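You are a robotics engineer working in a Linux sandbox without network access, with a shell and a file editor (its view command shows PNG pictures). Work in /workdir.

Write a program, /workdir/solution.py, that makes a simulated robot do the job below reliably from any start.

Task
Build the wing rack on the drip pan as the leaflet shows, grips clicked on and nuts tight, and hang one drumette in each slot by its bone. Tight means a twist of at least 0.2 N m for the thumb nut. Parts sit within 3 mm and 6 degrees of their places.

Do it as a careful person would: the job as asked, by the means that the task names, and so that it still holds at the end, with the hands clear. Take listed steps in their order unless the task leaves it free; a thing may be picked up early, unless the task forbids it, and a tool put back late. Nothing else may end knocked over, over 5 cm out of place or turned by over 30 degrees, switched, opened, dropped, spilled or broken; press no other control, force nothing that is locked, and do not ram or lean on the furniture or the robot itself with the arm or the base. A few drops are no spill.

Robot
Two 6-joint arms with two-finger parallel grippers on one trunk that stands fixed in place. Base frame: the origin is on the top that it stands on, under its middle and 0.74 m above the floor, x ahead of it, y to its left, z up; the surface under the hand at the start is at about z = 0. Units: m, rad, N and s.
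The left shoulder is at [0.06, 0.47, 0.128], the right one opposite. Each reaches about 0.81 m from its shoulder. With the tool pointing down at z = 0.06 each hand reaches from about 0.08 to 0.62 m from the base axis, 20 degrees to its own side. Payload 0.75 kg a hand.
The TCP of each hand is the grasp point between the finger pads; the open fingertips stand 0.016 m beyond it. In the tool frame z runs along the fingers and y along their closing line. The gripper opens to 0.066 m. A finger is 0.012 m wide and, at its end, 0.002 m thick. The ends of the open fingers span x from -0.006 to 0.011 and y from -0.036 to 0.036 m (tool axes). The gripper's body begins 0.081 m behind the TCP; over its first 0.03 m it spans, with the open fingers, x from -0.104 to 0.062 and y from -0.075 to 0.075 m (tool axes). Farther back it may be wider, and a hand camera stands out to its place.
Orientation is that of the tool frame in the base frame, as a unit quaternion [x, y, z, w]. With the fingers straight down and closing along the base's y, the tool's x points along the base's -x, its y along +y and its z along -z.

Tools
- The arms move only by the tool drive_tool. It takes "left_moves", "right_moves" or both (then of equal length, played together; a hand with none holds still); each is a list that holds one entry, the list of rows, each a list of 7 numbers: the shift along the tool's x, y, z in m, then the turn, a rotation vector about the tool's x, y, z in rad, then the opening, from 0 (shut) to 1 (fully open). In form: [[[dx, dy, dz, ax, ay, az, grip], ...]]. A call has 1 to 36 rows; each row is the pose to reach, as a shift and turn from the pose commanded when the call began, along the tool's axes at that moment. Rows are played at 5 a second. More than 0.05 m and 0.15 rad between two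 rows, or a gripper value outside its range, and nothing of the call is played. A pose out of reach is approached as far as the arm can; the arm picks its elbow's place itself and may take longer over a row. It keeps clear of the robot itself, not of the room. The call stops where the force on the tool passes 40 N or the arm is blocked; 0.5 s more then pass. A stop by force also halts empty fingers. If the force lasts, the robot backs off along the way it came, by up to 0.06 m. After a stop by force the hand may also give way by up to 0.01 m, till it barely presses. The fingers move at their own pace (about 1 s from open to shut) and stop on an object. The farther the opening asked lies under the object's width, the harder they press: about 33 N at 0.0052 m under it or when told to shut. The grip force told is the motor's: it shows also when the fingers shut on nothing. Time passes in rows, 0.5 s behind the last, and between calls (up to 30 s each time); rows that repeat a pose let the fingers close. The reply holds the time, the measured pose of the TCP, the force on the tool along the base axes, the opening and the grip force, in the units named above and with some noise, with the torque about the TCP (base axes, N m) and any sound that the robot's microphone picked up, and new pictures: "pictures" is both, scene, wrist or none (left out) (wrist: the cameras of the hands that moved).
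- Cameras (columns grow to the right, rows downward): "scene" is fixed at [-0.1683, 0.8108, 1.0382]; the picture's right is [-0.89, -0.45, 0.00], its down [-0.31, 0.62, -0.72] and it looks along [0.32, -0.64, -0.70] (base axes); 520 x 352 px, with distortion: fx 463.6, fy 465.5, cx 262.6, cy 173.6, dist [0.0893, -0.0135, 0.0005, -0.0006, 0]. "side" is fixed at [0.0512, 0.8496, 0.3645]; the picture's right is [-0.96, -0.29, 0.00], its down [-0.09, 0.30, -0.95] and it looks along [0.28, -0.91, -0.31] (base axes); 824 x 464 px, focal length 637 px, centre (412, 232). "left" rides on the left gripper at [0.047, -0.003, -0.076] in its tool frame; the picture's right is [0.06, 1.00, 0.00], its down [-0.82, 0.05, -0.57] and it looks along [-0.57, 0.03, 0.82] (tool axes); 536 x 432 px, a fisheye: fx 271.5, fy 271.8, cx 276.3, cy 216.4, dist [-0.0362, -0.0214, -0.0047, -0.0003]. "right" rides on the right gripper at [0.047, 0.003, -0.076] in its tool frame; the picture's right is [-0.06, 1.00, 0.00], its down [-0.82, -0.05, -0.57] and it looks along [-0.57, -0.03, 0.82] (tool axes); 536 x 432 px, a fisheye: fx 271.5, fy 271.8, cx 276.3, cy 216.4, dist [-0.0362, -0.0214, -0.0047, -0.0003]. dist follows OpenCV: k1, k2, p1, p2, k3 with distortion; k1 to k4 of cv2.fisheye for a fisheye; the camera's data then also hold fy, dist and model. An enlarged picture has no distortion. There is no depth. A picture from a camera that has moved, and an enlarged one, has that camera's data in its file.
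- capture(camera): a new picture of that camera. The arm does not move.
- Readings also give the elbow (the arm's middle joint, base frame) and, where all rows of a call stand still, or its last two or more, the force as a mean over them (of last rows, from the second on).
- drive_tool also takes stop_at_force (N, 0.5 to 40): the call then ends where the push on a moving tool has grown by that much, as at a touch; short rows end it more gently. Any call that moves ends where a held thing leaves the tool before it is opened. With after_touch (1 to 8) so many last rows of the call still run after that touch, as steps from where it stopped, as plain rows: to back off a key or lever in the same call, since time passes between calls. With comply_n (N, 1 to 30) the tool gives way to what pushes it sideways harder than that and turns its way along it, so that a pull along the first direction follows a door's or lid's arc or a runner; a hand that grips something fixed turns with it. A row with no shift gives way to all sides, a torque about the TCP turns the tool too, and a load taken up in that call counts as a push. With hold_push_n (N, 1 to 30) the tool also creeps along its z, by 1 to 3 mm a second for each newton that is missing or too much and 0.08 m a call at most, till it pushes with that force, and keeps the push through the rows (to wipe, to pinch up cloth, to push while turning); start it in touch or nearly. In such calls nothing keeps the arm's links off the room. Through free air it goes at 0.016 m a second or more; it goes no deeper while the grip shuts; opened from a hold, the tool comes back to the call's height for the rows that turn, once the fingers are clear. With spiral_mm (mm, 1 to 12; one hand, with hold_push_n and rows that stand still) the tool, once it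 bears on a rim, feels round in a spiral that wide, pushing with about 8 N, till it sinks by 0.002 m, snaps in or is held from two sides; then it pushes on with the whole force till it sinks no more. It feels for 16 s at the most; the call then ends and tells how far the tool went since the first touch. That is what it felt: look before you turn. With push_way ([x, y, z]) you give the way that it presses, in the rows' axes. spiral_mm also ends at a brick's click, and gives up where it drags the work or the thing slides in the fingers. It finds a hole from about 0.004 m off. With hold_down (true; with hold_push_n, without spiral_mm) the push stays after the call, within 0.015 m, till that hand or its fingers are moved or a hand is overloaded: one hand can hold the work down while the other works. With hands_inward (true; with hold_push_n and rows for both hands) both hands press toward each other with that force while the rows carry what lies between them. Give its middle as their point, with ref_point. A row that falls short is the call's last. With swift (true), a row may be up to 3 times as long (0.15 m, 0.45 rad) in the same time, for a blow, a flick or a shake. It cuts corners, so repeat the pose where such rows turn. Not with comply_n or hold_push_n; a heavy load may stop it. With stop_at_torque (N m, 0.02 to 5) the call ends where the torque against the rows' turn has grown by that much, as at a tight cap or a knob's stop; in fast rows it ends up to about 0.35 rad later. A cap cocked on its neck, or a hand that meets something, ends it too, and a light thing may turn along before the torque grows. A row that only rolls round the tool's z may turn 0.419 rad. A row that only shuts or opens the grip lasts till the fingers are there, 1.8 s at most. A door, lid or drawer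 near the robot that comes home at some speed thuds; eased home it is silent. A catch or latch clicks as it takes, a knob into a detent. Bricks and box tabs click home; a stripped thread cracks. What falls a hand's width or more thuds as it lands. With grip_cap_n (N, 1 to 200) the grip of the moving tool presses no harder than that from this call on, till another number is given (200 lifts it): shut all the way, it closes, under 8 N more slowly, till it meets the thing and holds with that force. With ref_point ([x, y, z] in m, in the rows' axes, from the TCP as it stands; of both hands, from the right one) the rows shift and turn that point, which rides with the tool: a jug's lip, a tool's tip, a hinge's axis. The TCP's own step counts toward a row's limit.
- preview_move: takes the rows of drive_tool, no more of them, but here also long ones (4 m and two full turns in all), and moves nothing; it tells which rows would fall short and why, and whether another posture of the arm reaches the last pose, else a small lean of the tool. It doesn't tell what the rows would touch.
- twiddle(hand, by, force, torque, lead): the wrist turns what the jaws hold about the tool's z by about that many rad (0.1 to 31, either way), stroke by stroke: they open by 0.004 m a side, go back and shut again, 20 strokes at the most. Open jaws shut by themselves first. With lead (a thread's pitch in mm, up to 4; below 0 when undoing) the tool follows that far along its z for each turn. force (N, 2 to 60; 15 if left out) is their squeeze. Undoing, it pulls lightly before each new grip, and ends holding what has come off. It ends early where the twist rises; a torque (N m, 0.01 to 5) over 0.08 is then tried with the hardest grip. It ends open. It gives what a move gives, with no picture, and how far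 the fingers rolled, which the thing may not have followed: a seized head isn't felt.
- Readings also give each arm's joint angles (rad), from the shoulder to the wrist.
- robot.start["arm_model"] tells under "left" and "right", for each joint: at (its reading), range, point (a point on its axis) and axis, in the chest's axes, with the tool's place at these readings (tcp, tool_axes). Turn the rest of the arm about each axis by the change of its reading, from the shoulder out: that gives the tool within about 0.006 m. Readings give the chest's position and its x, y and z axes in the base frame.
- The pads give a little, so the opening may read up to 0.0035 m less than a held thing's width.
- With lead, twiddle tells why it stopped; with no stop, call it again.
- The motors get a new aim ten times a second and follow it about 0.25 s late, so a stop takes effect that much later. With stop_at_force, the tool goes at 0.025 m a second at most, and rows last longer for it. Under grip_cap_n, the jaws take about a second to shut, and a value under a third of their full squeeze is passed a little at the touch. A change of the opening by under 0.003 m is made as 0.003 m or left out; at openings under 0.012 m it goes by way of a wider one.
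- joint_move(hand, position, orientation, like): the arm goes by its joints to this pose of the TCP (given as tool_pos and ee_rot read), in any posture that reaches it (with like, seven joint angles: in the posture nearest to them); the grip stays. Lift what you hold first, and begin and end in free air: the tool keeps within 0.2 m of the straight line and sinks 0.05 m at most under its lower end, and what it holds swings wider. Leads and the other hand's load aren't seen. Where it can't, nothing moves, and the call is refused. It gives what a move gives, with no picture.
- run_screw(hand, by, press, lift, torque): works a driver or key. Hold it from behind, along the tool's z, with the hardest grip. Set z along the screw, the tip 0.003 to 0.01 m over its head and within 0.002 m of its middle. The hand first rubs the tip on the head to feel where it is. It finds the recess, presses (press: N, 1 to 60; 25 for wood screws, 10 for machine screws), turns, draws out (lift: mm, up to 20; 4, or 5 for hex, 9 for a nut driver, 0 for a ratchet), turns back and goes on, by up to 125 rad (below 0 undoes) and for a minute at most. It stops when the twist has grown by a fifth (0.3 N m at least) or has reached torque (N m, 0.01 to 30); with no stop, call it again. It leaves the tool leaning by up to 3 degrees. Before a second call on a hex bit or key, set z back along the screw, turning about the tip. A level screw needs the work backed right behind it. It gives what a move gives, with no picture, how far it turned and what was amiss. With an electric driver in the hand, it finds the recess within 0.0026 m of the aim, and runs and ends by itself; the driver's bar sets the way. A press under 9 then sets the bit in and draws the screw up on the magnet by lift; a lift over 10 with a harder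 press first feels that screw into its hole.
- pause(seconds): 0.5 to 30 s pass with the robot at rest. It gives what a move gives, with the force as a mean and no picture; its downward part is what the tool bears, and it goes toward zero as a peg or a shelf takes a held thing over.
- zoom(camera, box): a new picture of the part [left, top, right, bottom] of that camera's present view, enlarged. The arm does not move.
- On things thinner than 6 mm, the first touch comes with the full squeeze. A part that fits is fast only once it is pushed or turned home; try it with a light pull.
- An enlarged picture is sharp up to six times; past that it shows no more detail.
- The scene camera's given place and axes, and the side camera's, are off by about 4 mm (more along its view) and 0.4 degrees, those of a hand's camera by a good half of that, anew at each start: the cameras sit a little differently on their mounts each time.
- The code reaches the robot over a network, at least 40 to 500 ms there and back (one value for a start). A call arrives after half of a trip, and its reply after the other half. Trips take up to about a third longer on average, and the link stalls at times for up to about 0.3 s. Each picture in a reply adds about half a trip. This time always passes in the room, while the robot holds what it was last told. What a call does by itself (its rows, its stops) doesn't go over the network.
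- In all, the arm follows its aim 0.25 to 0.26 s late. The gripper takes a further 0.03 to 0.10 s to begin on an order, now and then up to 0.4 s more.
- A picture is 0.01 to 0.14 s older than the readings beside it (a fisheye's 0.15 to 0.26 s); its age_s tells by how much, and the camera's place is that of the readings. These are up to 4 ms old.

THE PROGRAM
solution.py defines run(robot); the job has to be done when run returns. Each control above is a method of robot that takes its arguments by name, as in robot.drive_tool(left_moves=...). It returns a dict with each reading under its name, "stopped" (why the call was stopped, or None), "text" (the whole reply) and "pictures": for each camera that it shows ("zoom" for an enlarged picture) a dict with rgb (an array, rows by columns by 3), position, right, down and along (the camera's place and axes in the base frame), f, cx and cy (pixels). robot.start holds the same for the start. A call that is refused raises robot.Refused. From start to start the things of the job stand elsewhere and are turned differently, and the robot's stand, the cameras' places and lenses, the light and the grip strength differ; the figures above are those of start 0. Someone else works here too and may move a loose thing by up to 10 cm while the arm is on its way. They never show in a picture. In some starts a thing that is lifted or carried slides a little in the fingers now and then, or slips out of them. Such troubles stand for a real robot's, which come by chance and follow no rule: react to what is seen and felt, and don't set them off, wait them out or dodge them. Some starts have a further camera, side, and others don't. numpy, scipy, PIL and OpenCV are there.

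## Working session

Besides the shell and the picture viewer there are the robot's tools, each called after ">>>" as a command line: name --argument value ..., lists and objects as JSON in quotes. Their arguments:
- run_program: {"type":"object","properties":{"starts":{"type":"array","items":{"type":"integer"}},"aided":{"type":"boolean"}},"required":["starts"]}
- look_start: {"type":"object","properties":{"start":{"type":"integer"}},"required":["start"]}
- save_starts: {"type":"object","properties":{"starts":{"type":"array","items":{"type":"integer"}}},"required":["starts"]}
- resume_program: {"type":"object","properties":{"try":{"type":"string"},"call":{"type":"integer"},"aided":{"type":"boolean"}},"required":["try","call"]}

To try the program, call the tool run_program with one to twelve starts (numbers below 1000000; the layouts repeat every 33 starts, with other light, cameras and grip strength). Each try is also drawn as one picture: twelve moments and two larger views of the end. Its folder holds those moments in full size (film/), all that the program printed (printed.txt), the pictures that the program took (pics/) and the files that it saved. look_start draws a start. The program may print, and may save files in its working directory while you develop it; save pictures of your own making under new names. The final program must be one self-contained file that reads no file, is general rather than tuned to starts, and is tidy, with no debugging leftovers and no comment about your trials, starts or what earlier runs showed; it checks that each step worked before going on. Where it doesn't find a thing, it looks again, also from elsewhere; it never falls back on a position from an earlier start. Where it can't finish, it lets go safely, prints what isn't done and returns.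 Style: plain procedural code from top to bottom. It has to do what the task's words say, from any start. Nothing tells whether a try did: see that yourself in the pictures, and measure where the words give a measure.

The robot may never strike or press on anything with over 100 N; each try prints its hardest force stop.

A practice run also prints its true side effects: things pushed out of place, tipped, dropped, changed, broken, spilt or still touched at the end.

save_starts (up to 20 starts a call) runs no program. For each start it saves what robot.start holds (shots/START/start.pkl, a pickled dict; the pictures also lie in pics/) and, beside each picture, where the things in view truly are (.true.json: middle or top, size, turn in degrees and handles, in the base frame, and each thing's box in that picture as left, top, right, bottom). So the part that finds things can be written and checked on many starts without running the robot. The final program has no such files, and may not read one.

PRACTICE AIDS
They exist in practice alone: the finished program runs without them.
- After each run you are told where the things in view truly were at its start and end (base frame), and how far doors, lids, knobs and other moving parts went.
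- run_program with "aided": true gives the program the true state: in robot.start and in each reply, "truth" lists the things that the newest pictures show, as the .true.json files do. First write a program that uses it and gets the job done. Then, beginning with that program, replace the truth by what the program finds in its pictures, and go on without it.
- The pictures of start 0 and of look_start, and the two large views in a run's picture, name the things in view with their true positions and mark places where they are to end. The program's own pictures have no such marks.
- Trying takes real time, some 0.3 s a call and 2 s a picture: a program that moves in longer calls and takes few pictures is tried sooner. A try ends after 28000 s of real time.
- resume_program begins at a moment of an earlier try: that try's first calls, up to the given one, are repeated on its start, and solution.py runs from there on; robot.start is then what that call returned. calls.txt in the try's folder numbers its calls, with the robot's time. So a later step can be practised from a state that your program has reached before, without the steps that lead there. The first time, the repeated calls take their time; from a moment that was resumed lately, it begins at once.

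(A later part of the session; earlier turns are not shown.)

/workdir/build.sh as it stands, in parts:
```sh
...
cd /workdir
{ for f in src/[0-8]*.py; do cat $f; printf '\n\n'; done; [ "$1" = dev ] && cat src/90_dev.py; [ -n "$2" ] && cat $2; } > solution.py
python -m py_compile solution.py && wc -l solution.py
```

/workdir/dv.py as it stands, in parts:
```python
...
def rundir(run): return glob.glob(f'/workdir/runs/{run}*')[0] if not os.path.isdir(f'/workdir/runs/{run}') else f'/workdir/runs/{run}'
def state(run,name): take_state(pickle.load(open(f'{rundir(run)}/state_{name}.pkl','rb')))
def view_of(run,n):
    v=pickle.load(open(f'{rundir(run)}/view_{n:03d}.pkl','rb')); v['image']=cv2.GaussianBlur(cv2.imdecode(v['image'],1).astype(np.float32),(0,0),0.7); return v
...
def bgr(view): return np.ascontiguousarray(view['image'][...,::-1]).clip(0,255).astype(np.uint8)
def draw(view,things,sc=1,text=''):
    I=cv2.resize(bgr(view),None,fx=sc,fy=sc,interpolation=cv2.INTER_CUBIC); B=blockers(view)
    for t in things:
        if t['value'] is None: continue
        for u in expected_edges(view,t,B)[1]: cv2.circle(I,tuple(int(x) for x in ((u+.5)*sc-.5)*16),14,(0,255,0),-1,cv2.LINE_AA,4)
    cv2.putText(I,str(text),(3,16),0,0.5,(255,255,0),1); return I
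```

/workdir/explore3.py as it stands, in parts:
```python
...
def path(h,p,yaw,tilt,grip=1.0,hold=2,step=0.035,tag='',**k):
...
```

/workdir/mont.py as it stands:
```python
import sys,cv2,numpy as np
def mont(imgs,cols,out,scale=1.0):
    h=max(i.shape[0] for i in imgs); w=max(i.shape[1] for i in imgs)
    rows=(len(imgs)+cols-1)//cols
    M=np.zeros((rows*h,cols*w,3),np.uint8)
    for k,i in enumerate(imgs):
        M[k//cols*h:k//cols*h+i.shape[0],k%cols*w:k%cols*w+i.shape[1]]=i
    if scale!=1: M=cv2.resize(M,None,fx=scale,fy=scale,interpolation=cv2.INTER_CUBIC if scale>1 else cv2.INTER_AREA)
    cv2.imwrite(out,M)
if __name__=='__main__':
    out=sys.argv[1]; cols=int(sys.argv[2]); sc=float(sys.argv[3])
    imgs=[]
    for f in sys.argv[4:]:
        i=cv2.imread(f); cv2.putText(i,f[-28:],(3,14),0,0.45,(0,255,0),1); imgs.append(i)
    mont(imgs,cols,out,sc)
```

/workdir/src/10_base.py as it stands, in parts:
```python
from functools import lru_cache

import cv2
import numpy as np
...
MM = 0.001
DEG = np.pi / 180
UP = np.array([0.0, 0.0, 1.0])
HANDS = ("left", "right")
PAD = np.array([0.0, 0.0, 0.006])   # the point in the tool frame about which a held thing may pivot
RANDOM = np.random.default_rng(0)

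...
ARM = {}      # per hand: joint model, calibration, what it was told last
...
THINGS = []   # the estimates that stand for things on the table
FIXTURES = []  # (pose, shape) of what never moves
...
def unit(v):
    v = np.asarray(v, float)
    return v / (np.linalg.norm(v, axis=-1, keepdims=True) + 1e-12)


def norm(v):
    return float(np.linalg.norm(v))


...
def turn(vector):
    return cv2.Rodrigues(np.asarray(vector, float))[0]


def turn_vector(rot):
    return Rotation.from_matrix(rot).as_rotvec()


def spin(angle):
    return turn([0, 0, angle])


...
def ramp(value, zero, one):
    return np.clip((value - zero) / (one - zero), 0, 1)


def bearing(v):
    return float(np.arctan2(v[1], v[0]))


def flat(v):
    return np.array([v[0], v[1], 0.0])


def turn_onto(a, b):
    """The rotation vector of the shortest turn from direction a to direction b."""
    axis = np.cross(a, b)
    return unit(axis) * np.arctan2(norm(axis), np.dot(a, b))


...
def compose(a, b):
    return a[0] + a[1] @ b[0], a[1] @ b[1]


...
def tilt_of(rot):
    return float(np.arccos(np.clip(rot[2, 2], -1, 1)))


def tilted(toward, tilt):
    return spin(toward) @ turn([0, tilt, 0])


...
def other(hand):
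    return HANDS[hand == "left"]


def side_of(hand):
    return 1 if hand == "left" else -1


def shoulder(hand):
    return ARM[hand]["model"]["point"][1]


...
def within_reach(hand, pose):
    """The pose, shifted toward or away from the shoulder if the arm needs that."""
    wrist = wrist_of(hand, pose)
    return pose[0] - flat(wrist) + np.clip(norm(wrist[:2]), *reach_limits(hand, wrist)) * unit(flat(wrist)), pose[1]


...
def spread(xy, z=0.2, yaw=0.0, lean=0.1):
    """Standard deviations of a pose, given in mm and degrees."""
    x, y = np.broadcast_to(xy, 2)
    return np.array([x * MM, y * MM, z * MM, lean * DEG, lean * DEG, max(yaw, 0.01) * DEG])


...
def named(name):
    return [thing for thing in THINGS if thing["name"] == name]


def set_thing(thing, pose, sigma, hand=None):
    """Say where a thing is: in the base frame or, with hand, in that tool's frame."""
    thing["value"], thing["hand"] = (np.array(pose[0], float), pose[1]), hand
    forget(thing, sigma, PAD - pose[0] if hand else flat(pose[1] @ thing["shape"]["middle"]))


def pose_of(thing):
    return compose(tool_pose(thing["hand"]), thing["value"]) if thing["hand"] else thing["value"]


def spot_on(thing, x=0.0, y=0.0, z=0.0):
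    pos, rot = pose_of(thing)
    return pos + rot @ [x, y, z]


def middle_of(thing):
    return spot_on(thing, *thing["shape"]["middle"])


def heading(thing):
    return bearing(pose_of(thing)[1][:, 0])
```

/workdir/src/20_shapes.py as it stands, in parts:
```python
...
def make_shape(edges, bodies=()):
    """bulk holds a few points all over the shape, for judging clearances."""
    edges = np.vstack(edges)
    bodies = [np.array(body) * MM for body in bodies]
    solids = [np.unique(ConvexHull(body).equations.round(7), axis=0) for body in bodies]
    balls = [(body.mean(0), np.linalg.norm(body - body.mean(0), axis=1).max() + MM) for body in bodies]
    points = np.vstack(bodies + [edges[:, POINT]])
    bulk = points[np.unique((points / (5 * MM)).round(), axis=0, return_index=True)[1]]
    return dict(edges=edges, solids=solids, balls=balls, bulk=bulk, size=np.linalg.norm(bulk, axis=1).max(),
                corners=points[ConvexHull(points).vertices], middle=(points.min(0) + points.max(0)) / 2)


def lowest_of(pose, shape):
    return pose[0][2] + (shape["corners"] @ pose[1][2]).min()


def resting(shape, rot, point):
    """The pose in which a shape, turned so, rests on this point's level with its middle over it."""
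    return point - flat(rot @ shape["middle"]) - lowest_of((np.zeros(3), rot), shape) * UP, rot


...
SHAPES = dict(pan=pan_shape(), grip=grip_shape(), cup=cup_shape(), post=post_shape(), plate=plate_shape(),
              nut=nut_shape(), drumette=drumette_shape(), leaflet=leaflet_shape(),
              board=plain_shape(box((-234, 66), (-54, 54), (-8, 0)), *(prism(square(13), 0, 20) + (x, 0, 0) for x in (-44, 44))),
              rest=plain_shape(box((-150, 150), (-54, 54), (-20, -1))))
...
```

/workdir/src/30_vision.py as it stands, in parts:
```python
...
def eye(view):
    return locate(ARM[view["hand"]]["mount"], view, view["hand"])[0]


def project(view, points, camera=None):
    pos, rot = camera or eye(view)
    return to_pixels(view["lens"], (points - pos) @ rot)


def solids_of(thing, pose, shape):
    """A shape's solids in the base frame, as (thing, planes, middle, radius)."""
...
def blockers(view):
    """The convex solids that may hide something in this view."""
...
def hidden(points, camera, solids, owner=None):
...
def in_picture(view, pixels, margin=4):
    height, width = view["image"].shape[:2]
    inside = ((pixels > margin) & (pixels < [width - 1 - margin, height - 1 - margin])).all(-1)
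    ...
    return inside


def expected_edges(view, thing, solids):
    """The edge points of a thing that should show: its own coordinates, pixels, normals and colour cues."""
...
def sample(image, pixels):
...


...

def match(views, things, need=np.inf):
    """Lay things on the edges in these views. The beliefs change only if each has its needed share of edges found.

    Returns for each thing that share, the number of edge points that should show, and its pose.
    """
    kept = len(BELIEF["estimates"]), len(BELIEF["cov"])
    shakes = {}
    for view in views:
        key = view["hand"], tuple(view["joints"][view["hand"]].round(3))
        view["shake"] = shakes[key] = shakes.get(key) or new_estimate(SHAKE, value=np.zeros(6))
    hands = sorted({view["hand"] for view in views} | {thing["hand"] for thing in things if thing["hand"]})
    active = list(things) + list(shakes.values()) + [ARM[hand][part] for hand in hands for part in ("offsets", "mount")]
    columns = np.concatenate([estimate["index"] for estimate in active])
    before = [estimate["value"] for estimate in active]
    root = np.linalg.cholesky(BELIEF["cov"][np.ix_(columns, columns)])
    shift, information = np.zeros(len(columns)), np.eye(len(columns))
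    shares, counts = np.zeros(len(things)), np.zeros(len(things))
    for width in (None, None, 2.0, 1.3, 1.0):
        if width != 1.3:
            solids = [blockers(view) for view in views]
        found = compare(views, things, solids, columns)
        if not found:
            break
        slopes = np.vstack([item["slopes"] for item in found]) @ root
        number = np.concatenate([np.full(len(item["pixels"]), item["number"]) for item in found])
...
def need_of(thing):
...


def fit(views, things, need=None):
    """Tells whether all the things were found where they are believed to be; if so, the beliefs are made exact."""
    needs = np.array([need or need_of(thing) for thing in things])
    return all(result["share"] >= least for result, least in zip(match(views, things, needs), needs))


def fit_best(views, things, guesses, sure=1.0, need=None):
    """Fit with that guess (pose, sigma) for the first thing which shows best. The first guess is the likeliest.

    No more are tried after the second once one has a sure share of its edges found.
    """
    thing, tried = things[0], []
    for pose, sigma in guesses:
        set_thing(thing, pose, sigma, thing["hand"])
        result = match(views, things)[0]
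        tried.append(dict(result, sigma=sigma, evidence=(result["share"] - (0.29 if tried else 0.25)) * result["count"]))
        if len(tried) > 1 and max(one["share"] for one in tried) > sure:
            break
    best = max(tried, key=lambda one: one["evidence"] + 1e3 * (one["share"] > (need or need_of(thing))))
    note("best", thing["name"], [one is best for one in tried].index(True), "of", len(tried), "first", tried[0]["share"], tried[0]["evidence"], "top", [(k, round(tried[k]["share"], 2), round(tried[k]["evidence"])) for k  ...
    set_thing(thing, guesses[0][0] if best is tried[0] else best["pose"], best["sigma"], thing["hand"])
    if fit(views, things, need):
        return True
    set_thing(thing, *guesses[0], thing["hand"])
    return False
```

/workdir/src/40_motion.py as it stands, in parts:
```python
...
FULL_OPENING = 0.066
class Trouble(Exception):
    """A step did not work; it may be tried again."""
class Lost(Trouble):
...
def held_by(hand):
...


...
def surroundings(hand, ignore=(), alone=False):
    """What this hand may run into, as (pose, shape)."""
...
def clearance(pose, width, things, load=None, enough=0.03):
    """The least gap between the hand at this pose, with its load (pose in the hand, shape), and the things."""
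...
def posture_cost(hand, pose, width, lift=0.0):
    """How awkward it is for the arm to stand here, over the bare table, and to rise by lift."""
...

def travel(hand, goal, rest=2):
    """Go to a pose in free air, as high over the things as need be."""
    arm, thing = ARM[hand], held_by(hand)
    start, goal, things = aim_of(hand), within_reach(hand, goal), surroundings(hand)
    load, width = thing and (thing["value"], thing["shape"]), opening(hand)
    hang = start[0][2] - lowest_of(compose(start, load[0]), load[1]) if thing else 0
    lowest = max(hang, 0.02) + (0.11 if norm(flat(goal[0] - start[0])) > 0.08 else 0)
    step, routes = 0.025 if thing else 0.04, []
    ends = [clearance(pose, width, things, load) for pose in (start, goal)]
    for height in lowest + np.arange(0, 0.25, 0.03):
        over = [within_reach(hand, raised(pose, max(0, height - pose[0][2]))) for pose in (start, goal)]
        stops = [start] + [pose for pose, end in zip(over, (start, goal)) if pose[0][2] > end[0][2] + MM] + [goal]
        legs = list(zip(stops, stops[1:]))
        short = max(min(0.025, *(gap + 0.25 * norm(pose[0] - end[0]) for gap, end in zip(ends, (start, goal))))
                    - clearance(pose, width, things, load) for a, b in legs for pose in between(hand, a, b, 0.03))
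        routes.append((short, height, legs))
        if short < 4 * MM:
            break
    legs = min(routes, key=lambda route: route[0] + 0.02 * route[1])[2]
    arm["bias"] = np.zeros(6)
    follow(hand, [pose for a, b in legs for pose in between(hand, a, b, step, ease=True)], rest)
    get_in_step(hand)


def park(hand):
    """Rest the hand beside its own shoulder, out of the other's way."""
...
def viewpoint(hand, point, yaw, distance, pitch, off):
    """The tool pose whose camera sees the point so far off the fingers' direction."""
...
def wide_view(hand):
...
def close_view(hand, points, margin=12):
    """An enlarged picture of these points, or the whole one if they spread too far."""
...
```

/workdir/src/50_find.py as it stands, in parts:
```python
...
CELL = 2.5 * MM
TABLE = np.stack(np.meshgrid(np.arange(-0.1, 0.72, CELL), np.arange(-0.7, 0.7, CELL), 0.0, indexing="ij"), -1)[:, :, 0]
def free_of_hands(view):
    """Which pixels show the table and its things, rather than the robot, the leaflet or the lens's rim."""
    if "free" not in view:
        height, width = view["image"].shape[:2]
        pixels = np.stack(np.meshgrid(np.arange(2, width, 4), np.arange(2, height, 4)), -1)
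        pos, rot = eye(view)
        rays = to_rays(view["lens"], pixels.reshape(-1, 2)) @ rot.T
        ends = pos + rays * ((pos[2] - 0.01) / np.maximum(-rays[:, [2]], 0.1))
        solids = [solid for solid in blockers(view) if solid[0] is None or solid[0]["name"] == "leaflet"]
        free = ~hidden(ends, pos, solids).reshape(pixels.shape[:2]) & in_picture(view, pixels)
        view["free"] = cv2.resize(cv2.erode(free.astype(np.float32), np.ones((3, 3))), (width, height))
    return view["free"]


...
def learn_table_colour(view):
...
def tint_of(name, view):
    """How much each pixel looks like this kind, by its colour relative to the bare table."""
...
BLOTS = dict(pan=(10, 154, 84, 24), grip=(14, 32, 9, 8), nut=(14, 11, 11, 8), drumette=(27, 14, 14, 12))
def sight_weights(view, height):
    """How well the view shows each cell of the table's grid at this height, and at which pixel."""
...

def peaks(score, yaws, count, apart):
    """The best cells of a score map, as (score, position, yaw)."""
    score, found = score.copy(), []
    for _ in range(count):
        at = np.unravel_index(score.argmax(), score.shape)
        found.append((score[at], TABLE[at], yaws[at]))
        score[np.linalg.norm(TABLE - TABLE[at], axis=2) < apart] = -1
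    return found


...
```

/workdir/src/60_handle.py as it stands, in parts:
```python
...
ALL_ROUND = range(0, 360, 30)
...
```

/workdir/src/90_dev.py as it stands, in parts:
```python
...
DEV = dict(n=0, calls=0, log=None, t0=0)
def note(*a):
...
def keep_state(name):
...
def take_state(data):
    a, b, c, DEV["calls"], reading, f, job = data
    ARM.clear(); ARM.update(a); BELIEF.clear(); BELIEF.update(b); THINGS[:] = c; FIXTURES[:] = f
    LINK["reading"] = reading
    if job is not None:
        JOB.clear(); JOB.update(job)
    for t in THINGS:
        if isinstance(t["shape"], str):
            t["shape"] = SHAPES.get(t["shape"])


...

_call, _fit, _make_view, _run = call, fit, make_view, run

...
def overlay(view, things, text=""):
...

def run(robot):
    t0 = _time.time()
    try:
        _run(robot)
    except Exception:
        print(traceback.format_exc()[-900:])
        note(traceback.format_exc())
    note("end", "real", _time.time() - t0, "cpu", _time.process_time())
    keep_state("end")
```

```bash
cd /workdir && python - <<'E'
def sub(path, old, new):
    s=open(path).read()
    assert s.count(old)==1, (path, old, s.count(old))
    open(path,'w').write(s.replace(old,new))
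sub('src/20_shapes.py','middle=(points.min(0) + points.max(0)) / 2)','middle=bulk[:, 2].mean() * UP)')
sub('src/20_shapes.py','''    """bulk holds a few points all over the shape, for judging clearances."""''','''    """bulk holds a few points all over the shape, for judging clearances; corners its outermost ones."""''')
sub('src/40_motion.py','''def travel(hand, goal, rest=2):''','''def cheapest(options, further_cost, limit=15.0):
    """The option whose cost is least once the further cost, which is slow to reckon, is added. None if none will do."""
    best = None
    for option in sorted(options, key=lambda option: option["cost"]):
        cost = option["cost"] + further_cost(option) if option["cost"] < limit else limit
        if cost < limit:
            best, limit = dict(option, cost=cost), cost
    return best


def travel(hand, goal, rest=2):''')
f='src/50_find.py'
s=open(f).read()
head=s[:s.index('def peaks(score')]
head=head.replace('''        solids = [solid for solid in blockers(view) if solid[0] is None or solid[0]["name"] == "leaflet"]
''','''        solids = [solid for solid in blockers(view) if solid[0] is None or solid[0]["name"] == "leaflet" or solid[0]["seat"]]
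''').replace('''rather than the robot, the leaflet or the lens's rim."""''','''rather than the robot, the rack, the leaflet or the lens's rim."""''')
rest='''def peaks(score, kinds, count, apart):
    """The best cells of a score map, as (score, position, which kind of pattern scored there)."""
    score, found = score.copy(), []
    for _ in range(count):
        at = np.unravel_index(score.argmax(), score.shape)
        found.append((score[at], TABLE[at], kinds[at]))
        score[np.linalg.norm(TABLE - TABLE[at], axis=2) < apart] = -1
    return found


def blot_scores(name, views, yaws):
    """For each cell, how well a blot of this thing's colour and size fits there, and at which of the yaws."""
    height, length, width, border = np.array(BLOTS[name]) * MM
    total, weights = 0, 0.03
    for view in views:
        weight, pixels = sight_weights(view, height)
        total, weights = total + weight * (2 * sample(tint_of(name, view), pixels) - 1), weights + weight
    half = int((np.hypot(length, width) + border) / CELL) + 1
    grid, scores = np.stack(np.mgrid[-half:half + 1, -half:half + 1], -1) * CELL, []
    for yaw in yaws:
        outside = (np.abs(grid @ spin(yaw)[:2, :2]) - (length, width)).max(2)
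        core, rim = outside < 0, (outside > CELL) & (outside < CELL + border)
        pattern = 0.6 * core / core.sum() - 0.4 * rim / rim.sum()
        scores.append(cv2.filter2D(total / weights, -1, pattern.astype(np.float32), borderType=cv2.BORDER_CONSTANT))
    return np.max(scores, 0), np.argmax(scores, 0)


def slopes_at(view, pixels):
    """How fast the logarithm of each colour changes to the right and downward at these pixels."""
    if "slopes" not in view:
        logs = cv2.GaussianBlur(np.log(view["image"] + 12), (0, 0), 0.8)
        view["slopes"] = [cv2.Sobel(logs, -1, dx, 1 - dx, scale=1000).astype(np.int16) for dx in (1, 0)]
    return [sample(slope, pixels) / np.float32(8000) for slope in view["slopes"]]


def outline_scores(shape, views, poses, allowed):
    """For each allowed cell, how well this shape's edges show if it is there, and at which of the poses."""
    block, sights = 14, [sight_weights(view, poses[0][0][2] + 0.02)[0] for view in views]
    best, best_pose = np.full(allowed.shape, -1.0), np.zeros(allowed.shape, int)
    for i, j in np.unique(np.argwhere(allowed) // block, axis=0) * block:
        cells = np.s_[i:i + block, j:j + block]
        ranking = np.argsort([-sight[cells].mean() for sight in sights])
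        for number, (shift, rot) in enumerate(poses):
            places = TABLE[cells].reshape(-1, 3) + shift
            probe = dict(shape=shape, value=(places.mean(0), rot), hand=None)
            total, count = 0, 20
            for view in (views[k] for k in ranking[:4]):
                own, _, normals, cues = expected_edges(view, probe, solids_of(probe, probe["value"], shape))
                if len(own):
                    pick = np.linspace(0, len(own) - 1, min(len(own), 70)).astype(int)
                    pixels = project(view, places[:, None] + own[pick] @ rot.T)
                    seen = sample(free_of_hands(view), pixels) * in_picture(view, pixels)
                    (dx, dy), (nx, ny) = slopes_at(view, pixels), normals[pick].T[..., None]
                    across, along = dx * nx + dy * ny, np.abs(dx * ny - dy * nx).mean(2)
                    across = np.where(cues[pick].any(1), (across * cues[pick]).sum(2), np.abs(across).mean(2)).clip(0)
                    total, count = total + (seen * (across - along) / (across + along + 0.03)).sum(1), count + seen.sum(1)
            score = (total / count + np.zeros(len(places))).reshape(best[cells].shape)
            best_pose[cells] = np.where(score > best[cells], number, best_pose[cells])
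            best[cells] = np.maximum(score, best[cells])
    return best, best_pose


def area(x, y):
    return (TABLE[..., 0] > x[0]) & (TABLE[..., 0] < x[1]) & (TABLE[..., 1] > y[0]) & (TABLE[..., 1] < y[1])


def around(point, radius):
    return np.linalg.norm(TABLE - flat(point), axis=2) < radius


EVERYWHERE = area((-0.07, 0.69), (-0.68, 0.68))
# half sizes of the patch round each kind in which no other thing's middle can stand
FOOTPRINTS = dict(pan=(160, 92), grip=(36, 14), cup=(26, 26), post=(20, 20), plate=(150, 52), nut=(18, 18),
                  drumette=(26, 26), leaflet=(112, 220))
# per kind: the height it stands at, how unsure that, its lean and yaw are, its yaws, its least score and share of edges
STANDING = dict(pan=(0, 0.2, 0.1, 4, range(-40, 41, 4), 0.5, 0.3), leaflet=(-3, 1, 0.3, 0.5, [0], 0.25, 0.4),
                grip=(5, 4, 4, 6, range(0, 180, 10), 0.55, 0.33), cup=(0, 0.5, 0.2, 0, [0], 0.25, 0.33),
                post=(8, 1, 0.7, 5, [0], 0.15, 0.36), plate=(20, 1.5, 0.3, 2, range(-12, 13, 4), 0.25, 0.4),
                nut=(5, 4, 3, 0, [0], 0.4, 0.4), drumette=(5, 1.5, 1.5, 10, [0], 0.2, 0.3))
# per kind: the tilts at which it may lie or lean, and in what steps to try the direction
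LYING = dict(nut=((40, 65, 90, 180), 45), cup=((18, 90, 180), 45), post=((90,), 15), drumette=((97,), 20), plate=((0,), 8))
FALLEN = spread(5, 4, 10, 9)


def postures(name, yaw):
    """The orientations, other than the usual one, in which a kind may come to rest."""
    if name == "grip":
        return [spin(yaw) @ turn([roll * DEG, 0, 0]) for roll in (90, -90, 30, -30, 60, -60, 180)]
    tilts, step = LYING.get(name, ((), 1))
    return [tilted(toward * DEG, tilt * DEG) for tilt in tilts for toward in range(0, {0: 180, 180: 1}.get(tilt, 360), step)]


def unclaimed(thing):
    """The cells where this thing may be, given where the others are."""
    free = EVERYWHERE.copy()
    for (pos, _), shape in FIXTURES[:3]:
        free &= np.linalg.norm(TABLE - pos, axis=2) > shape["bulk"][:, 0].max() + 0.008
    for one in THINGS:
        if one is not thing and one["value"] is not None and not one["hand"] and not one["seat"]:
            if one["name"] != "pan" or thing["name"] in ("cup", "nut") and not thing["plan"]:
                middle = spot_on(one, 0.1) if one["name"] == "leaflet" else middle_of(one)
                free &= (np.abs((TABLE - middle) @ spin(heading(one)))[..., :2] > np.array(FOOTPRINTS[one["name"]]) * MM).any(2)
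    return free


def best_views(views, point, count):
    def worth(view):
        camera = eye(view)
        pixels = project(view, point + 0.025 * np.array([[1, 0, 0], [-1, 0, 0], [0, 1, 0], [0, -1, 0], [0, 0, 1]]), camera)
        seen = sample(free_of_hands(view), pixels[None])[0] * in_picture(view, pixels)
        return seen.mean() ** 2 * unit(camera[0] - point)[2] / norm(camera[0] - point)
    return [view for view in sorted(views, key=worth, reverse=True)[:count] if worth(view) > 0]


def spot(things, views, region, fallen=False):
    """Find things of one kind in these views, upright or else fallen. Returns those that were not found."""
    name, missing = things[0]["name"], list(things)
    height, z, lean, turned, yaws, least_score, least_share = STANDING[name]
    level = (4 if fallen else height) * MM * UP
    sigma = FALLEN if fallen else spread(25 if name == "pan" else 5, z, turned, lean)
    for thing in things:
        thing.update(value=None, hand=None, shape=SHAPES[name], inspected=not fallen and name not in ("grip", "cup", "nut"))
    allowed, yaws = region & unclaimed(things[0]), np.array(yaws) * DEG
    if name in BLOTS:
        score, best = blot_scores(name, views, yaws)
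        patterns = [postures(name, yaw) if fallen else [spin(yaw)] for yaw in yaws]
    else:
        patterns = [[rot] for rot in (postures(name, 0) if fallen else map(spin, yaws))]
        score, best = outline_scores(SHAPES[name], views, [resting(SHAPES[name], rot, level) for rot, in patterns], allowed)

    def guesses_at(pos, number):
        return [(resting(SHAPES[name], rot, pos + level), sigma) for rot in patterns[number]]

    def share_at(pos, number):
        set_thing(missing[0], *guesses_at(pos, number)[0])
        share = match(best_views(views, pos + 0.02 * UP, 3), missing[:1])[0]["share"]
        missing[0]["value"] = None
        return share

    places = [peak for peak in peaks(np.where(allowed, score, -1), best, len(things) + 3, 0.026) if peak[0] > least_score]
    if name not in BLOTS:
        places.sort(key=lambda peak: -peak[0] - share_at(*peak[1:]))
    for _, pos, number in places:
        if missing and unclaimed(missing[0])[tuple(((pos - TABLE[0, 0])[:2] / CELL).round().astype(int))]:
            if fit_best(best_views(views, pos + 0.02 * UP, 3), missing[:1], guesses_at(pos, number), need=least_share):
                missing.pop(0)
            else:
                missing[0]["value"] = None
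    return missing


def looks_right(view, thing):
    """Whether a thing's colour shows where it is believed to be."""
    if thing["name"] not in ("grip", "nut", "drumette"):
        return True
    height, length, width, _ = np.array(BLOTS[thing["name"]]) * MM
    points = np.array([spot_on(thing, x * length, y * width, height) for x in (-0.7, -0.35, 0.35, 0.7) for y in (-0.5, 0, 0.5)])
    pixels, solids = project(view, points), [solid for solid in blockers(view) if solid[0] is not thing]
    seen = in_picture(view, pixels) & ~hidden(points, eye(view)[0], solids)
    return seen.sum() < 3 or sample(tint_of(thing["name"], view), pixels[None])[0, seen].mean() > 0.4


def outline_of(thing, low=-1.0, high=1.0):
    pos, rot = pose_of(thing)
    points = thing["shape"]["bulk"]
    return points[(points[:, 2] > low) & (points[:, 2] < high)] @ rot.T + pos


def look_from(hand, point, yaw, distance=0.3, pitch=0.0, off=10 * DEG):
    """A picture of this point, from farther away if the hand would come near something."""
    things = surroundings(hand)
    for extra in np.arange(0, 0.2, 0.02):
        pose = within_reach(hand, viewpoint(hand, np.array(point, float), yaw, distance + extra, pitch, off))
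        if clearance(pose, FULL_OPENING, things, enough=0.05) > 0.04:
            break
    travel(hand, pose)
    return wide_view(hand)


def face_anew(thing, earlier):
    """Bring a free hand's camera to where it sees a thing well, and from another side than in the earlier views."""
    middle, points = middle_of(thing), outline_of(thing)[::3]
    ways = [(view["hand"], unit(flat(eye(view)[0] - middle))) for view in earlier]
    solids = [solid for one in THINGS if one is not thing and one["value"] is not None
              for solid in solids_of(one, pose_of(one), one["shape"])]
    options = []
    for hand, yaw, pitch, far in product(HANDS, ALL_ROUND, (-5, 10, 25), (0, 0.04, 0.1)):
        pose = viewpoint(hand, middle, yaw * DEG, 0.125 + thing["shape"]["size"] + far, pitch * DEG, 20 * DEG)
        camera = compose(pose, ARM[hand]["mount"]["value"])[0]
        alike = sum(6 * max(unit(flat(camera - middle)) @ way, 0) ** 2 + (hand != used) for used, way in ways)
        if not held_by(hand):
            cost = posture_cost(hand, pose, FULL_OPENING) + alike + 20 * far + 0.5 * (pitch < 0)
            options.append(dict(cost=cost, hand=hand, pose=pose, camera=camera))
    best = cheapest(options, lambda option: 8 * hidden(points, option["camera"], solids).mean() + 20 * ramp(
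        clearance(option["pose"], FULL_OPENING, surroundings(option["hand"], alone=True)), 0.025, 0.01), 20)
    if not best:
        raise Trouble(f"no camera gets a good view of the {thing['name']}")
    park(other(best["hand"]))
    ARM[best["hand"]]["grip"] = 1.0
    travel(best["hand"], best["pose"])
    return best["hand"]


def guesses_for(thing):
    """The ways in which a thing may rest where it was last seen, upright first."""
    name, shape, pose = thing["name"], thing["shape"], thing["value"]
    _, z, lean, turned = STANDING[name][:4]
    level = lowest_of(pose, shape)
    point = flat(middle_of(thing)) + (level if level > 0.03 or tilt_of(pose[1]) < 0.1 else 0.004) * UP
    upright = resting(shape, spin(heading(thing)), point)
    return ([(upright, spread(4, z, turned, 0.3)), (pose, FALLEN)]
            + [(resting(shape, rot, point), FALLEN) for rot in postures(name, heading(thing))])


def straighten(thing):
    """A round thing's own yaw means nothing: choose it so that its y axis is level."""
    pos, rot = thing["value"]
    if thing["name"] in ("cup", "nut", "drumette") and tilt_of(rot) > 3 * DEG:
        thing.update(value=(pos, tilted(bearing(rot[:, 2]), tilt_of(rot))), shape=SHAPES[thing["name"]])


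def inspect(thing):
    """See from two sides how a thing stands or lies."""
    views = []
    for _ in range(2):
        views.append(close_view(face_anew(thing, views), outline_of(thing), 25))
    if not fit_best(views, [thing], guesses_for(thing), sure=1 if thing["name"] == "grip" else 0.55):
        raise Lost(thing)
    straighten(thing)
    note("inspected", thing["name"], thing["value"][0] * 1000, "lean", turn_onto(UP, thing["value"][1][:, 2]) / DEG, "low", lowest_of(thing["value"], thing["shape"]) * 1000)
    thing["inspected"] = True


def calibrate(hand):
    """Learn this arm's joint offsets from views of the pan from several sides. Returns the views."""
    pan, toward, views, good = named("pan")[0], -90 * DEG * side_of(hand), [], 0
    for yaw, pitch, distance, along, across in CALIBRATION_VIEWS * 2:
        centre = np.array([0.33, 0, 0]) if pan["value"] is None else pan["value"][0]
        views.append(look_from(hand, centre + [along, across * side_of(hand), 0], yaw * toward, distance, pitch * DEG))
        learn_table_colour(views[-1])
        if pan["value"] is not None and fit(views[-1:], [pan], 0.3) or not spot([pan], views[-1:], area((0.1, 0.6), (-0.3, 0.3))):
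            good += 1
        if good == len(CALIBRATION_VIEWS):
            return views
    raise Trouble("the pan is not to be seen")


CALIBRATION_VIEWS = [(0.5, 0, 0.33, -0.03, 0.03), (0.9, 15, 0.26, -0.04, 0.03), (1.7, 0, 0.24, 0.0, 0.05),
                     (1.2, 25, 0.2, 0.08, 0.02), (0.0, 15, 0.24, 0.0, 0.05), (-0.6, -10, 0.24, -0.08, 0.05),
                     (0.6, -15, 0.2, -0.1, 0.04), (0.2, 20, 0.27, 0.03, 0.03)]
SURVEY_VIEWS = [(0.47, 0.24, 0, 15), (0.33, 0.25, 0, 0), (0.18, 0.22, 0, 0), (0.03, 0.2, 0, 0), (0.3, 0.38, -90, 0), (0.42, 0.42, 0, 0)]


def survey():
    """Calibrate both arms and find what is to be seen from above."""
    views, pan = [], named("pan")[0]
    for hand in HANDS:
        park(hand)
    for hand in ("right", "left"):
        views += calibrate(hand)
        for x, y, yaw, pitch in SURVEY_VIEWS:
            views.append(look_from(hand, (x, y * side_of(hand), 0), yaw * side_of(hand) * DEG, 0.32, pitch * DEG))
            fit(views[-1:], [pan])
        park(hand)
    x, y, _ = pan["value"][0]
    for name, region in (("leaflet", area((x + 0.14, x + 0.34), (y - 0.12, y + 0.12))), ("grip", EVERYWHERE), ("drumette", EVERYWHERE),
                         ("plate", area((0.15, 0.5), (y + 0.12, y + 0.32))), ("post", area((0.15, 0.62), (y - 0.33, y - 0.1))),
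                         ("nut", EVERYWHERE), ("cup", EVERYWHERE)):
        for view in views:
            view.pop("free", None)
        missing = spot(named(name), views, region)
        if missing and name in ("grip", "nut"):
            spot(missing, views, region, fallen=True)
        note(name, "missing", len(missing), [(t["value"][0] * 1000, round(heading(t) / DEG)) for t in named(name) if t["value"] is not None])
    for thing in THINGS:
        if thing["value"] is None and thing["name"] in ("plate", "post"):
            find_again(thing)
        thing["home"] = thing["value"]
    near, far = sorted((post["value"][0] for post in named("post")), key=lambda pos: pos[0])
    FIXTURES.append((((near + far) / 2, spin(bearing(far - near))), SHAPES["board"]))
    FIXTURES.append((named("plate")[0]["value"], SHAPES["rest"]))


def views_round(centre):
    """Pictures from above of the table round this point, one after the other."""
    hand = min(HANDS, key=lambda hand: norm(centre - shoulder(hand)) + (held_by(hand) is not None))
    park(other(hand))
    ARM[hand]["grip"] = 1.0
    yaw = bearing(centre - shoulder(hand))
    for ahead, swing in ((0.03, 0), (-0.06, 0), (0, 1.3), (0, -1.3)):
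        yield look_from(hand, centre + spin(yaw) @ [ahead, 0, 0], yaw + swing, 0.28, 10 * DEG)


def views_all_over():
    for hand in HANDS:
        park(other(hand))
        for x, y, yaw, pitch in SURVEY_VIEWS + [(0.38, 0.03, -60, 15), (0.15, 0.03, -60, 0)]:
            target = np.array([x, y * side_of(hand), 0]) + RANDOM.uniform(-0.03, 0.03, 3) * [1, 1, 0]
            yield look_from(hand, target, yaw * side_of(hand) * DEG, 0.32, pitch * DEG)


def find_again(thing):
    """Search for a thing round the place where it was last, then all over the table."""
    def found(views, region):
        return not spot([thing], views, region) or len(views) > 3 and not spot([thing], views, region, fallen=True)

    if thing["value"] is not None:
        centre, views = flat(middle_of(thing)), []
        for view in views_round(centre):
            views.append(view)
            if len(views) > 1 and found(views, around(centre, 0.14)):
                return
    if not found(list(views_all_over()), EVERYWHERE):
        raise Trouble(f"a {thing['name']} is not to be seen")
'''
open(f,'w').write(head+rest)
sub('src/10_base.py','from functools import lru_cache\n','from functools import lru_cache\nfrom itertools import product\n')
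sub('src/10_base.py','HANDS = ("left", "right")\n','HANDS = ("left", "right")\nALL_ROUND = range(0, 360, 30)\n')
sub('src/30_vision.py','''    thing, tried = things[0], []
    for pose, sigma in guesses:
        set_thing(thing, pose, sigma, thing["hand"])
        result = match(views, things)[0]
        tried.append(dict(result, sigma=sigma, evidence=(result["share"] - (0.29 if tried else 0.25)) * result["count"]))
        if len(tried) > 1 and max(one["share"] for one in tried) > sure:
            break
    best = max(tried, key=lambda one: one["evidence"] + 1e3 * (one["share"] > (need or need_of(thing))))
    note("best", thing["name"], [one is best for one in tried].index(True), "of", len(tried), "first", tried[0]["share"], tried[0]["evidence"], "top", [(k, round(tried[k]["share"], 2), round(tried[k]["evidence"])) for k in np.argsort([-one["evidence"] for one in tried])[:3].tolist()])
    set_thing(thing, guesses[0][0] if best is tried[0] else best["pose"], best["sigma"], thing["hand"])
    if fit(views, things, need):
''','''    thing, tried = things[0], []
    for pose, sigma in guesses if len(guesses) > 1 else ():
        set_thing(thing, pose, sigma, thing["hand"])
        result = match(views, things)[0]
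        tried.append(dict(result, guess=(result["pose"] if tried else pose, sigma),
                          evidence=(result["share"] - (0.29 if tried else 0.25)) * result["count"]))
        if len(tried) > 1 and max(one["share"] for one in tried) > sure:
            break
    best = max(tried, key=lambda one: (one["share"] > (need or need_of(thing)), one["evidence"]), default=dict(guess=guesses[0]))
    if tried: note("best", thing["name"], [one is best for one in tried].index(True), "of", len(tried), "first", tried[0]["share"], round(tried[0]["evidence"]), "top", [(k, float(round(tried[k]["share"], 2)), round(tried[k]["evidence"])) for k in np.argsort([-one["evidence"] for one in tried])[:3].tolist()])
    set_thing(thing, *best["guess"], thing["hand"])
    if fit(views, things, need):
''')
d='src/90_dev.py'
s=open(d).read()
a=s.index('def fit(views, things, need=None):'); b=s.index('def run(robot):')
s=s[:a]+'''def match(views, things, need=np.inf):
    if DEV.get("offline") or np.isinf(need).all():
        return _match(views, things, need)
    DEV["f"] = DEV.get("f", 0) + 1
    name = "%03d_%d" % (views[-1]["n"] if views else 0, DEV["f"])
    saved = DEV["log"]; DEV["log"] = open(os.devnull, "w"); keep_state("fit" + name); DEV["log"] = saved
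    pickle.dump(([v["n"] for v in views], [[t is x for x in THINGS].index(True) for t in things], need), open("args_fit%s.pkl" % name, "wb"))
    before = [t["value"] for t in things]
    results = _match(views, things, need)
    shares = np.array([r["share"] for r in results])
    note("fit", name, " ".join("%s %.2f d%s r%s" % (t["name"], s, (t["value"][0] - b[0]) * 1000, turn_vector(t["value"][1] @ b[1].T) / DEG) for t, s, b in zip(things, shares, before)), "" if (shares >= need).all() else "REJECTED")
    for v in views:
        cv2.imwrite("fit_%s_%03d.jpg" % (name, v["n"]), overlay(v, things, name + " " + " ".join("%s %.2f" % (t["name"], s) for t, s in zip(things, shares))))
    return results


'''+s[b:]
s=s.replace('_call, _fit, _make_view, _run = call, fit, make_view, run','_call, _match, _make_view, _run = call, match, make_view, run')
s=s.replace('''        if isinstance(t["shape"], str):
            t["shape"] = SHAPES.get(t["shape"])
''','''        if isinstance(t["shape"], str) or "corners" not in t["shape"]:
            t["shape"] = SHAPES[t["name"]]
        for k, v in dict(plan=None, home=t["value"], inspected=t["name"] not in ("grip", "cup", "nut"), lost=False).items():
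            t.setdefault(k, v)
    for k, (pose, shape) in enumerate(FIXTURES):
        if "corners" not in shape:
            shape["corners"] = shape["bulk"]
''')
s=s.replace('''    note("end", "real", _time.time() - t0, "cpu", _time.process_time())''','''    note("end", "real", _time.time() - t0, "cpu", _time.process_time(), "rss", __import__("resource").getrusage(0).ru_maxrss // 1000)''')
open(d,'w').write(s)
E
cat > t61.py <<'E'
from dv import *
kind=sys.argv[1]; out=[]
for d in sys.argv[2:]:
    for r in sorted(glob.glob(f'/workdir/runs/{d}*')):
        r=os.path.basename(r)
        ns=[int(l.split()[-1]) for l in open(rundir(r)+'/log.txt') if ' close '+kind in l]
        if not ns: continue
        state(r,'surveyed')
        for k,t in enumerate(named(kind)):
            if len(ns)<2*k+2: continue
            views=[view_of(r,n) for n in ns[2*k:2*k+2]]
            t0=time.time()
            print(int(r.split('start')[-1])%33,end=' ')
            ok=fit_best(views,[t],guesses_for(t),sure=1 if kind=='grip' else 0.55)
            print('     ',ok,'lean',(turn_vector(spin(-heading(t))@t['value'][1]) if kind=='grip' else turn_onto(UP,t['value'][1][:,2]))/DEG,'low %.1f'%(lowest_of(t['value'],t['shape'])*1000),'t %.1f'%(time.time()-t0))
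            if tilt_of(t['value'][1])>4*DEG:
                for v in views:
                    I=draw(v,[t],1,int(r.split('start')[-1])%33); s=260/max(I.shape[:2]); out.append(cv2.resize(I,None,fx=s,fy=s,interpolation=cv2.INTER_AREA))
if out: mont(out,6,'v/a.png',1.0)
E
python t61.py grip 032 033 | sed -e 's/  */ /g' | paste - - | cut -c1-170
```

```text
0 62 106.4 best grip 0 of 9 first 0.68 119 top [(0, 0.68, 119), (1, 0.69, 109), (4, 0.52, 73)]	 True lean [-0.16 -0.11 -0. ] low 8.1 t 1.2
0 62 106.4 best grip 0 of 9 first 0.69 119 top [(0, 0.69, 119), (1, 0.69, 110), (4, 0.58, 90)]	 True lean [-0.19 -0.14 -0. ] low 8.2 t 1.1
3 62 124.3 best grip 4 of 9 first 0.46 76 top [(4, 0.62, 122), (1, 0.62, 118), (0, 0.46, 76)]	 True lean [-5.51 -3.17 -0.15] low 5.3 t 1.3
3 62 124.3 best grip 0 of 9 first 0.70 124 top [(0, 0.7, 124), (1, 0.7, 115), (5, 0.7, 115)]	 True lean [-0.14 -0.06 -0. ] low 7.8 t 1.1
4 62 122.6 best grip 0 of 9 first 0.52 99 top [(0, 0.52, 99), (1, 0.56, 97), (3, 0.51, 81)]	 True lean [ 0.91 -0.02 0. ] low -2.3 t 1.3
4 62 122.6 best grip 0 of 9 first 0.69 122 top [(0, 0.69, 122), (4, 0.6, 100), (1, 0.6, 100)]	 True lean [-0.16 -0.03 -0. ] low 7.5 t 1.1
5 62 113.1 best grip 0 of 9 first 0.54 96 top [(0, 0.54, 96), (1, 0.54, 84), (5, 0.54, 84)]	 True lean [-0.06 -0.16 -0. ] low 7.1 t 1.1
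5 62 113.1 best grip 0 of 9 first 0.68 119 top [(0, 0.68, 119), (1, 0.68, 109), (3, 0.48, 68)]	 True lean [-0.14 -0.01 -0. ] low 7.4 t 1.1
6 62 112.1 best grip 0 of 9 first 0.69 120 top [(0, 0.69, 120), (1, 0.69, 110), (4, 0.69, 110)]	 True lean [ 0.21 0.04 -0. ] low 7.6 t 1.1
6 62 112.1 best grip 0 of 9 first 0.67 116 top [(0, 0.67, 116), (4, 0.54, 80), (1, 0.49, 66)]	 True lean [-0.19 -0.06 -0. ] low 7.2 t 1.2
7 62 115.2 best grip 0 of 9 first 0.61 109 top [(0, 0.61, 109), (1, 0.61, 97), (5, 0.61, 97)]	 True lean [ 0.03 0.1 -0. ] low 7.6 t 1.2
7 62 115.2 best grip 0 of 9 first 0.70 123 top [(0, 0.7, 123), (1, 0.7, 113), (4, 0.62, 107)]	 True lean [-0.19 -0.15 -0. ] low 7.3 t 1.2
8 62 106.0 best grip 8 of 9 first 0.42 57 top [(8, 0.52, 66), (0, 0.42, 57), (1, 0.47, 56)]	 True lean [-179.84 -0. -0.25] low 6.9 t 1.2
8 62 106.0 best grip 0 of 9 first 0.61 109 top [(0, 0.61, 109), (1, 0.6, 98), (8, 0.47, 47)]	 True lean [ 0.03 0.23 -0. ] low 8.6 t 1.2
9 62 105.9 best grip 0 of 9 first 0.63 98 top [(0, 0.63, 98), (4, 0.63, 88), (1, 0.63, 88)]	 True lean [ 0.14 0.04 -0. ] low 7.6 t 1.0
9 62 105.9 best grip 0 of 9 first 0.58 99 top [(0, 0.58, 99), (1, 0.58, 88), (5, 0.54, 80)]	 True lean [-0.14 -0.04 -0. ] low 7.5 t 1.2
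10 62 110.7 best grip 0 of 9 first 0.65 109 top [(0, 0.65, 109), (1, 0.65, 99), (5, 0.65, 99)]	 True lean [-0.17 -0.02 -0. ] low 7.3 t 1.1
10 62 110.7 best grip 0 of 9 first 0.67 113 top [(0, 0.67, 113), (1, 0.67, 104), (5, 0.47, 56)]	 True lean [ 0.24 0.04 -0. ] low 7.2 t 1.2
11 62 109.6 best grip 0 of 9 first 0.67 119 top [(0, 0.67, 119), (5, 0.67, 111), (1, 0.66, 108)]	 True lean [-0.17 -0.14 -0. ] low 8.7 t 1.1
11 62 109.6 best grip 0 of 9 first 0.66 132 top [(0, 0.66, 132), (1, 0.66, 120), (4, 0.66, 119)]	 True lean [-0.07 -0.06 -0. ] low 8.3 t 1.2
2 62 111.6 best grip 0 of 9 first 0.70 123 top [(0, 0.7, 123), (1, 0.7, 112), (4, 0.63, 102)]	 True lean [ 0.18 0.01 -0. ] low 7.8 t 1.1
2 62 111.6 best grip 0 of 9 first 0.66 112 top [(0, 0.66, 112), (1, 0.67, 105), (4, 0.54, 81)]	 True lean [-0.23 -0.16 -0. ] low 7.8 t 1.1
13 62 114.1 best grip 0 of 9 first 0.69 121 top [(0, 0.69, 121), (1, 0.7, 113), (5, 0.7, 113)]	 True lean [-0.22 0.01 0. ] low 8.3 t 1.2
13 62 114.1 best grip 1 of 9 first 0.27 7 top [(1, 0.59, 104), (4, 0.54, 91), (7, 0.47, 67)]	 True lean [-15.67 -11.39 -1.57] low -0.9 t 1.2
16 62 112.1 best grip 0 of 9 first 0.71 139 top [(0, 0.71, 139), (1, 0.72, 128), (5, 0.51, 66)]	 True lean [-0.05 -0.18 -0. ] low 7.1 t 1.1
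16 62 112.1 best grip 0 of 9 first 0.49 77 top [(0, 0.49, 77), (1, 0.5, 68), (4, 0.51, 66)]	 True lean [ 0.15 0.04 -0. ] low 0.1 t 1.1
17 62 114.2 best grip 0 of 9 first 0.63 116 top [(0, 0.63, 116), (1, 0.63, 104), (4, 0.61, 98)]	 True lean [ 0.09 -0.07 0. ] low 7.4 t 1.2
17 62 114.2 best grip 1 of 9 first 0.35 36 top [(1, 0.54, 95), (4, 0.53, 92), (5, 0.52, 75)]	 True lean [15.54 -8.97 1.23] low 0.0 t 1.3
18 62 102.8 best grip 1 of 9 first 0.51 93 top [(1, 0.56, 97), (0, 0.51, 93), (3, 0.49, 74)]	 True lean [ 2.27 -1.03 0.02] low -1.8 t 1.4
18 62 102.8 best grip 5 of 9 first 0.37 40 top [(5, 0.64, 111), (1, 0.62, 109), (8, 0.57, 92)]	 True lean [-25.85 -8.97 -2.06] low 0.2 t 1.3
24 62 103.9 best grip 8 of 9 first 0.42 58 top [(8, 0.55, 72), (0, 0.42, 58), (1, 0.42, 46)]	 True lean [179.89 -0. 0.65] low 6.5 t 1.2
24 62 103.9 best grip 7 of 9 first 0.38 48 top [(7, 0.55, 77), (5, 0.55, 76), (2, 0.52, 68)]	 True lean [-46.2 -0.22 -0.09] low -0.9 t 1.3
26 62 107.3 best grip 0 of 9 first 0.70 123 top [(0, 0.7, 123), (1, 0.69, 113), (4, 0.51, 69)]	 True lean [-0.23 -0.09 -0. ] low 8.1 t 1.1
26 62 107.3 best grip 0 of 9 first 0.60 126 top [(0, 0.6, 126), (1, 0.6, 121), (4, 0.48, 65)]	 True lean [ 0.67 0.11 -0. ] low 0.3 t 1.2
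```

```bash
cd /workdir && cat > t62.py <<'E'
from dv import *
out=[]
for r,k,gi in (('033_start84',0,None),('033_start90',1,None),('032_start74',0,None)):
    ns=[int(l.split()[-1]) for l in open(rundir(r)+'/log.txt') if ' close grip' in l]
    state(r,'surveyed'); t=named('grip')[k]
    views=[view_of(r,n) for n in ns[2*k:2*k+2]]
    G=guesses_for(t); res=[]
    for g in G:
        set_thing(t,*g); m=match(views,[t])[0]; res.append(m)
        print(r,'%.2f %d'%(m['share'],m['count']),turn_vector(spin(-bearing(m['pose'][1][:,0]))@m['pose'][1])/DEG, m['pose'][0]*1000)
    for v in views:
        I=bgr(v); I=(255*(I/255.)**0.6).astype(np.uint8); s=520/max(I.shape[:2]); out.append(cv2.resize(I,None,fx=s,fy=s))
mont(out,3,'v/a.png',1.0)
E
python t62.py
```

```text
033_start84 0.51 362 [ 0.96 -0.1   0.  ] [ 337.63 -157.7    -1.4 ]
033_start84 0.56 359 [ 2.09  2.92 -0.05] [ 336.85 -156.88   -2.07]
033_start84 0.44 298 [94.92  0.19 -0.2 ] [ 337.83 -148.69    7.59]
033_start84 0.51 364 [-90.06   0.17   0.17] [ 339.06 -164.24    2.65]
033_start84 0.44 326 [24.66 -1.15  0.25] [ 337.58 -151.46   -0.91]
033_start84 0.43 361 [-18.82   1.17   0.19] [ 337.27 -161.94    0.49]
033_start84 0.48 360 [54.15  0.3  -0.15] [ 337.98 -148.33   -2.23]
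033_start84 0.36 254 [-60.93   0.44   0.26] [ 337.76 -165.71    7.23]
033_start84 0.49 367 [176.73  -0.16   5.73] [ 337.35 -155.32   11.72]
033_start90 0.38 362 [ 0.44 -0.04  0.  ] [ 260.   -201.67   -2.12]
033_start90 0.41 362 [ 1.85 -0.35  0.01] [ 259.71 -201.92   -0.78]
033_start90 0.52 298 [86.48  0.2  -0.19] [ 260.26 -194.29    9.95]
033_start90 0.46 376 [-109.87    0.41    0.58] [ 258.87 -211.43   15.85]
033_start90 0.39 326 [25.97  1.88 -0.43] [ 259.75 -198.23    4.39]
033_start90 0.55 296 [-46.16  -0.73  -0.31] [ 258.59 -210.29    5.71]
033_start90 0.44 330 [71.51 -0.1   0.07] [ 259.91 -195.88    6.47]
033_start90 0.55 296 [-46.21  -0.7   -0.3 ] [ 258.55 -210.38    5.8 ]
033_start90 0.44 363 [177.22  -0.     0.09] [ 259.27 -204.86   20.54]
032_start74 0.42 340 [-0.15 -0.14 -0.  ] [ 271.41 -267.99    7.58]
032_start74 0.47 309 [-1.71  0.02  0.  ] [ 271.84 -267.79    7.33]
032_start74 0.28 317 [99.8  -0.11  0.13] [ 262.34 -265.28   18.81]
032_start74 0.41 285 [-95.53  -0.14  -0.15] [ 280.6  -269.74   17.82]
032_start74 0.40 349 [18.76 -0.07  0.01] [ 267.09 -267.62   10.82]
032_start74 0.46 314 [-6.18  0.02  0.  ] [ 273.1  -268.68    8.42]
032_start74 0.31 309 [60.71 -0.3   0.18] [ 265.02 -266.1    11.72]
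032_start74 0.30 325 [-60.4   -0.07  -0.04] [ 279.36 -271.55   16.46]
032_start74 0.52 288 [-179.82   -0.     -0.28] [ 271.4  -268.87   24.65]
```

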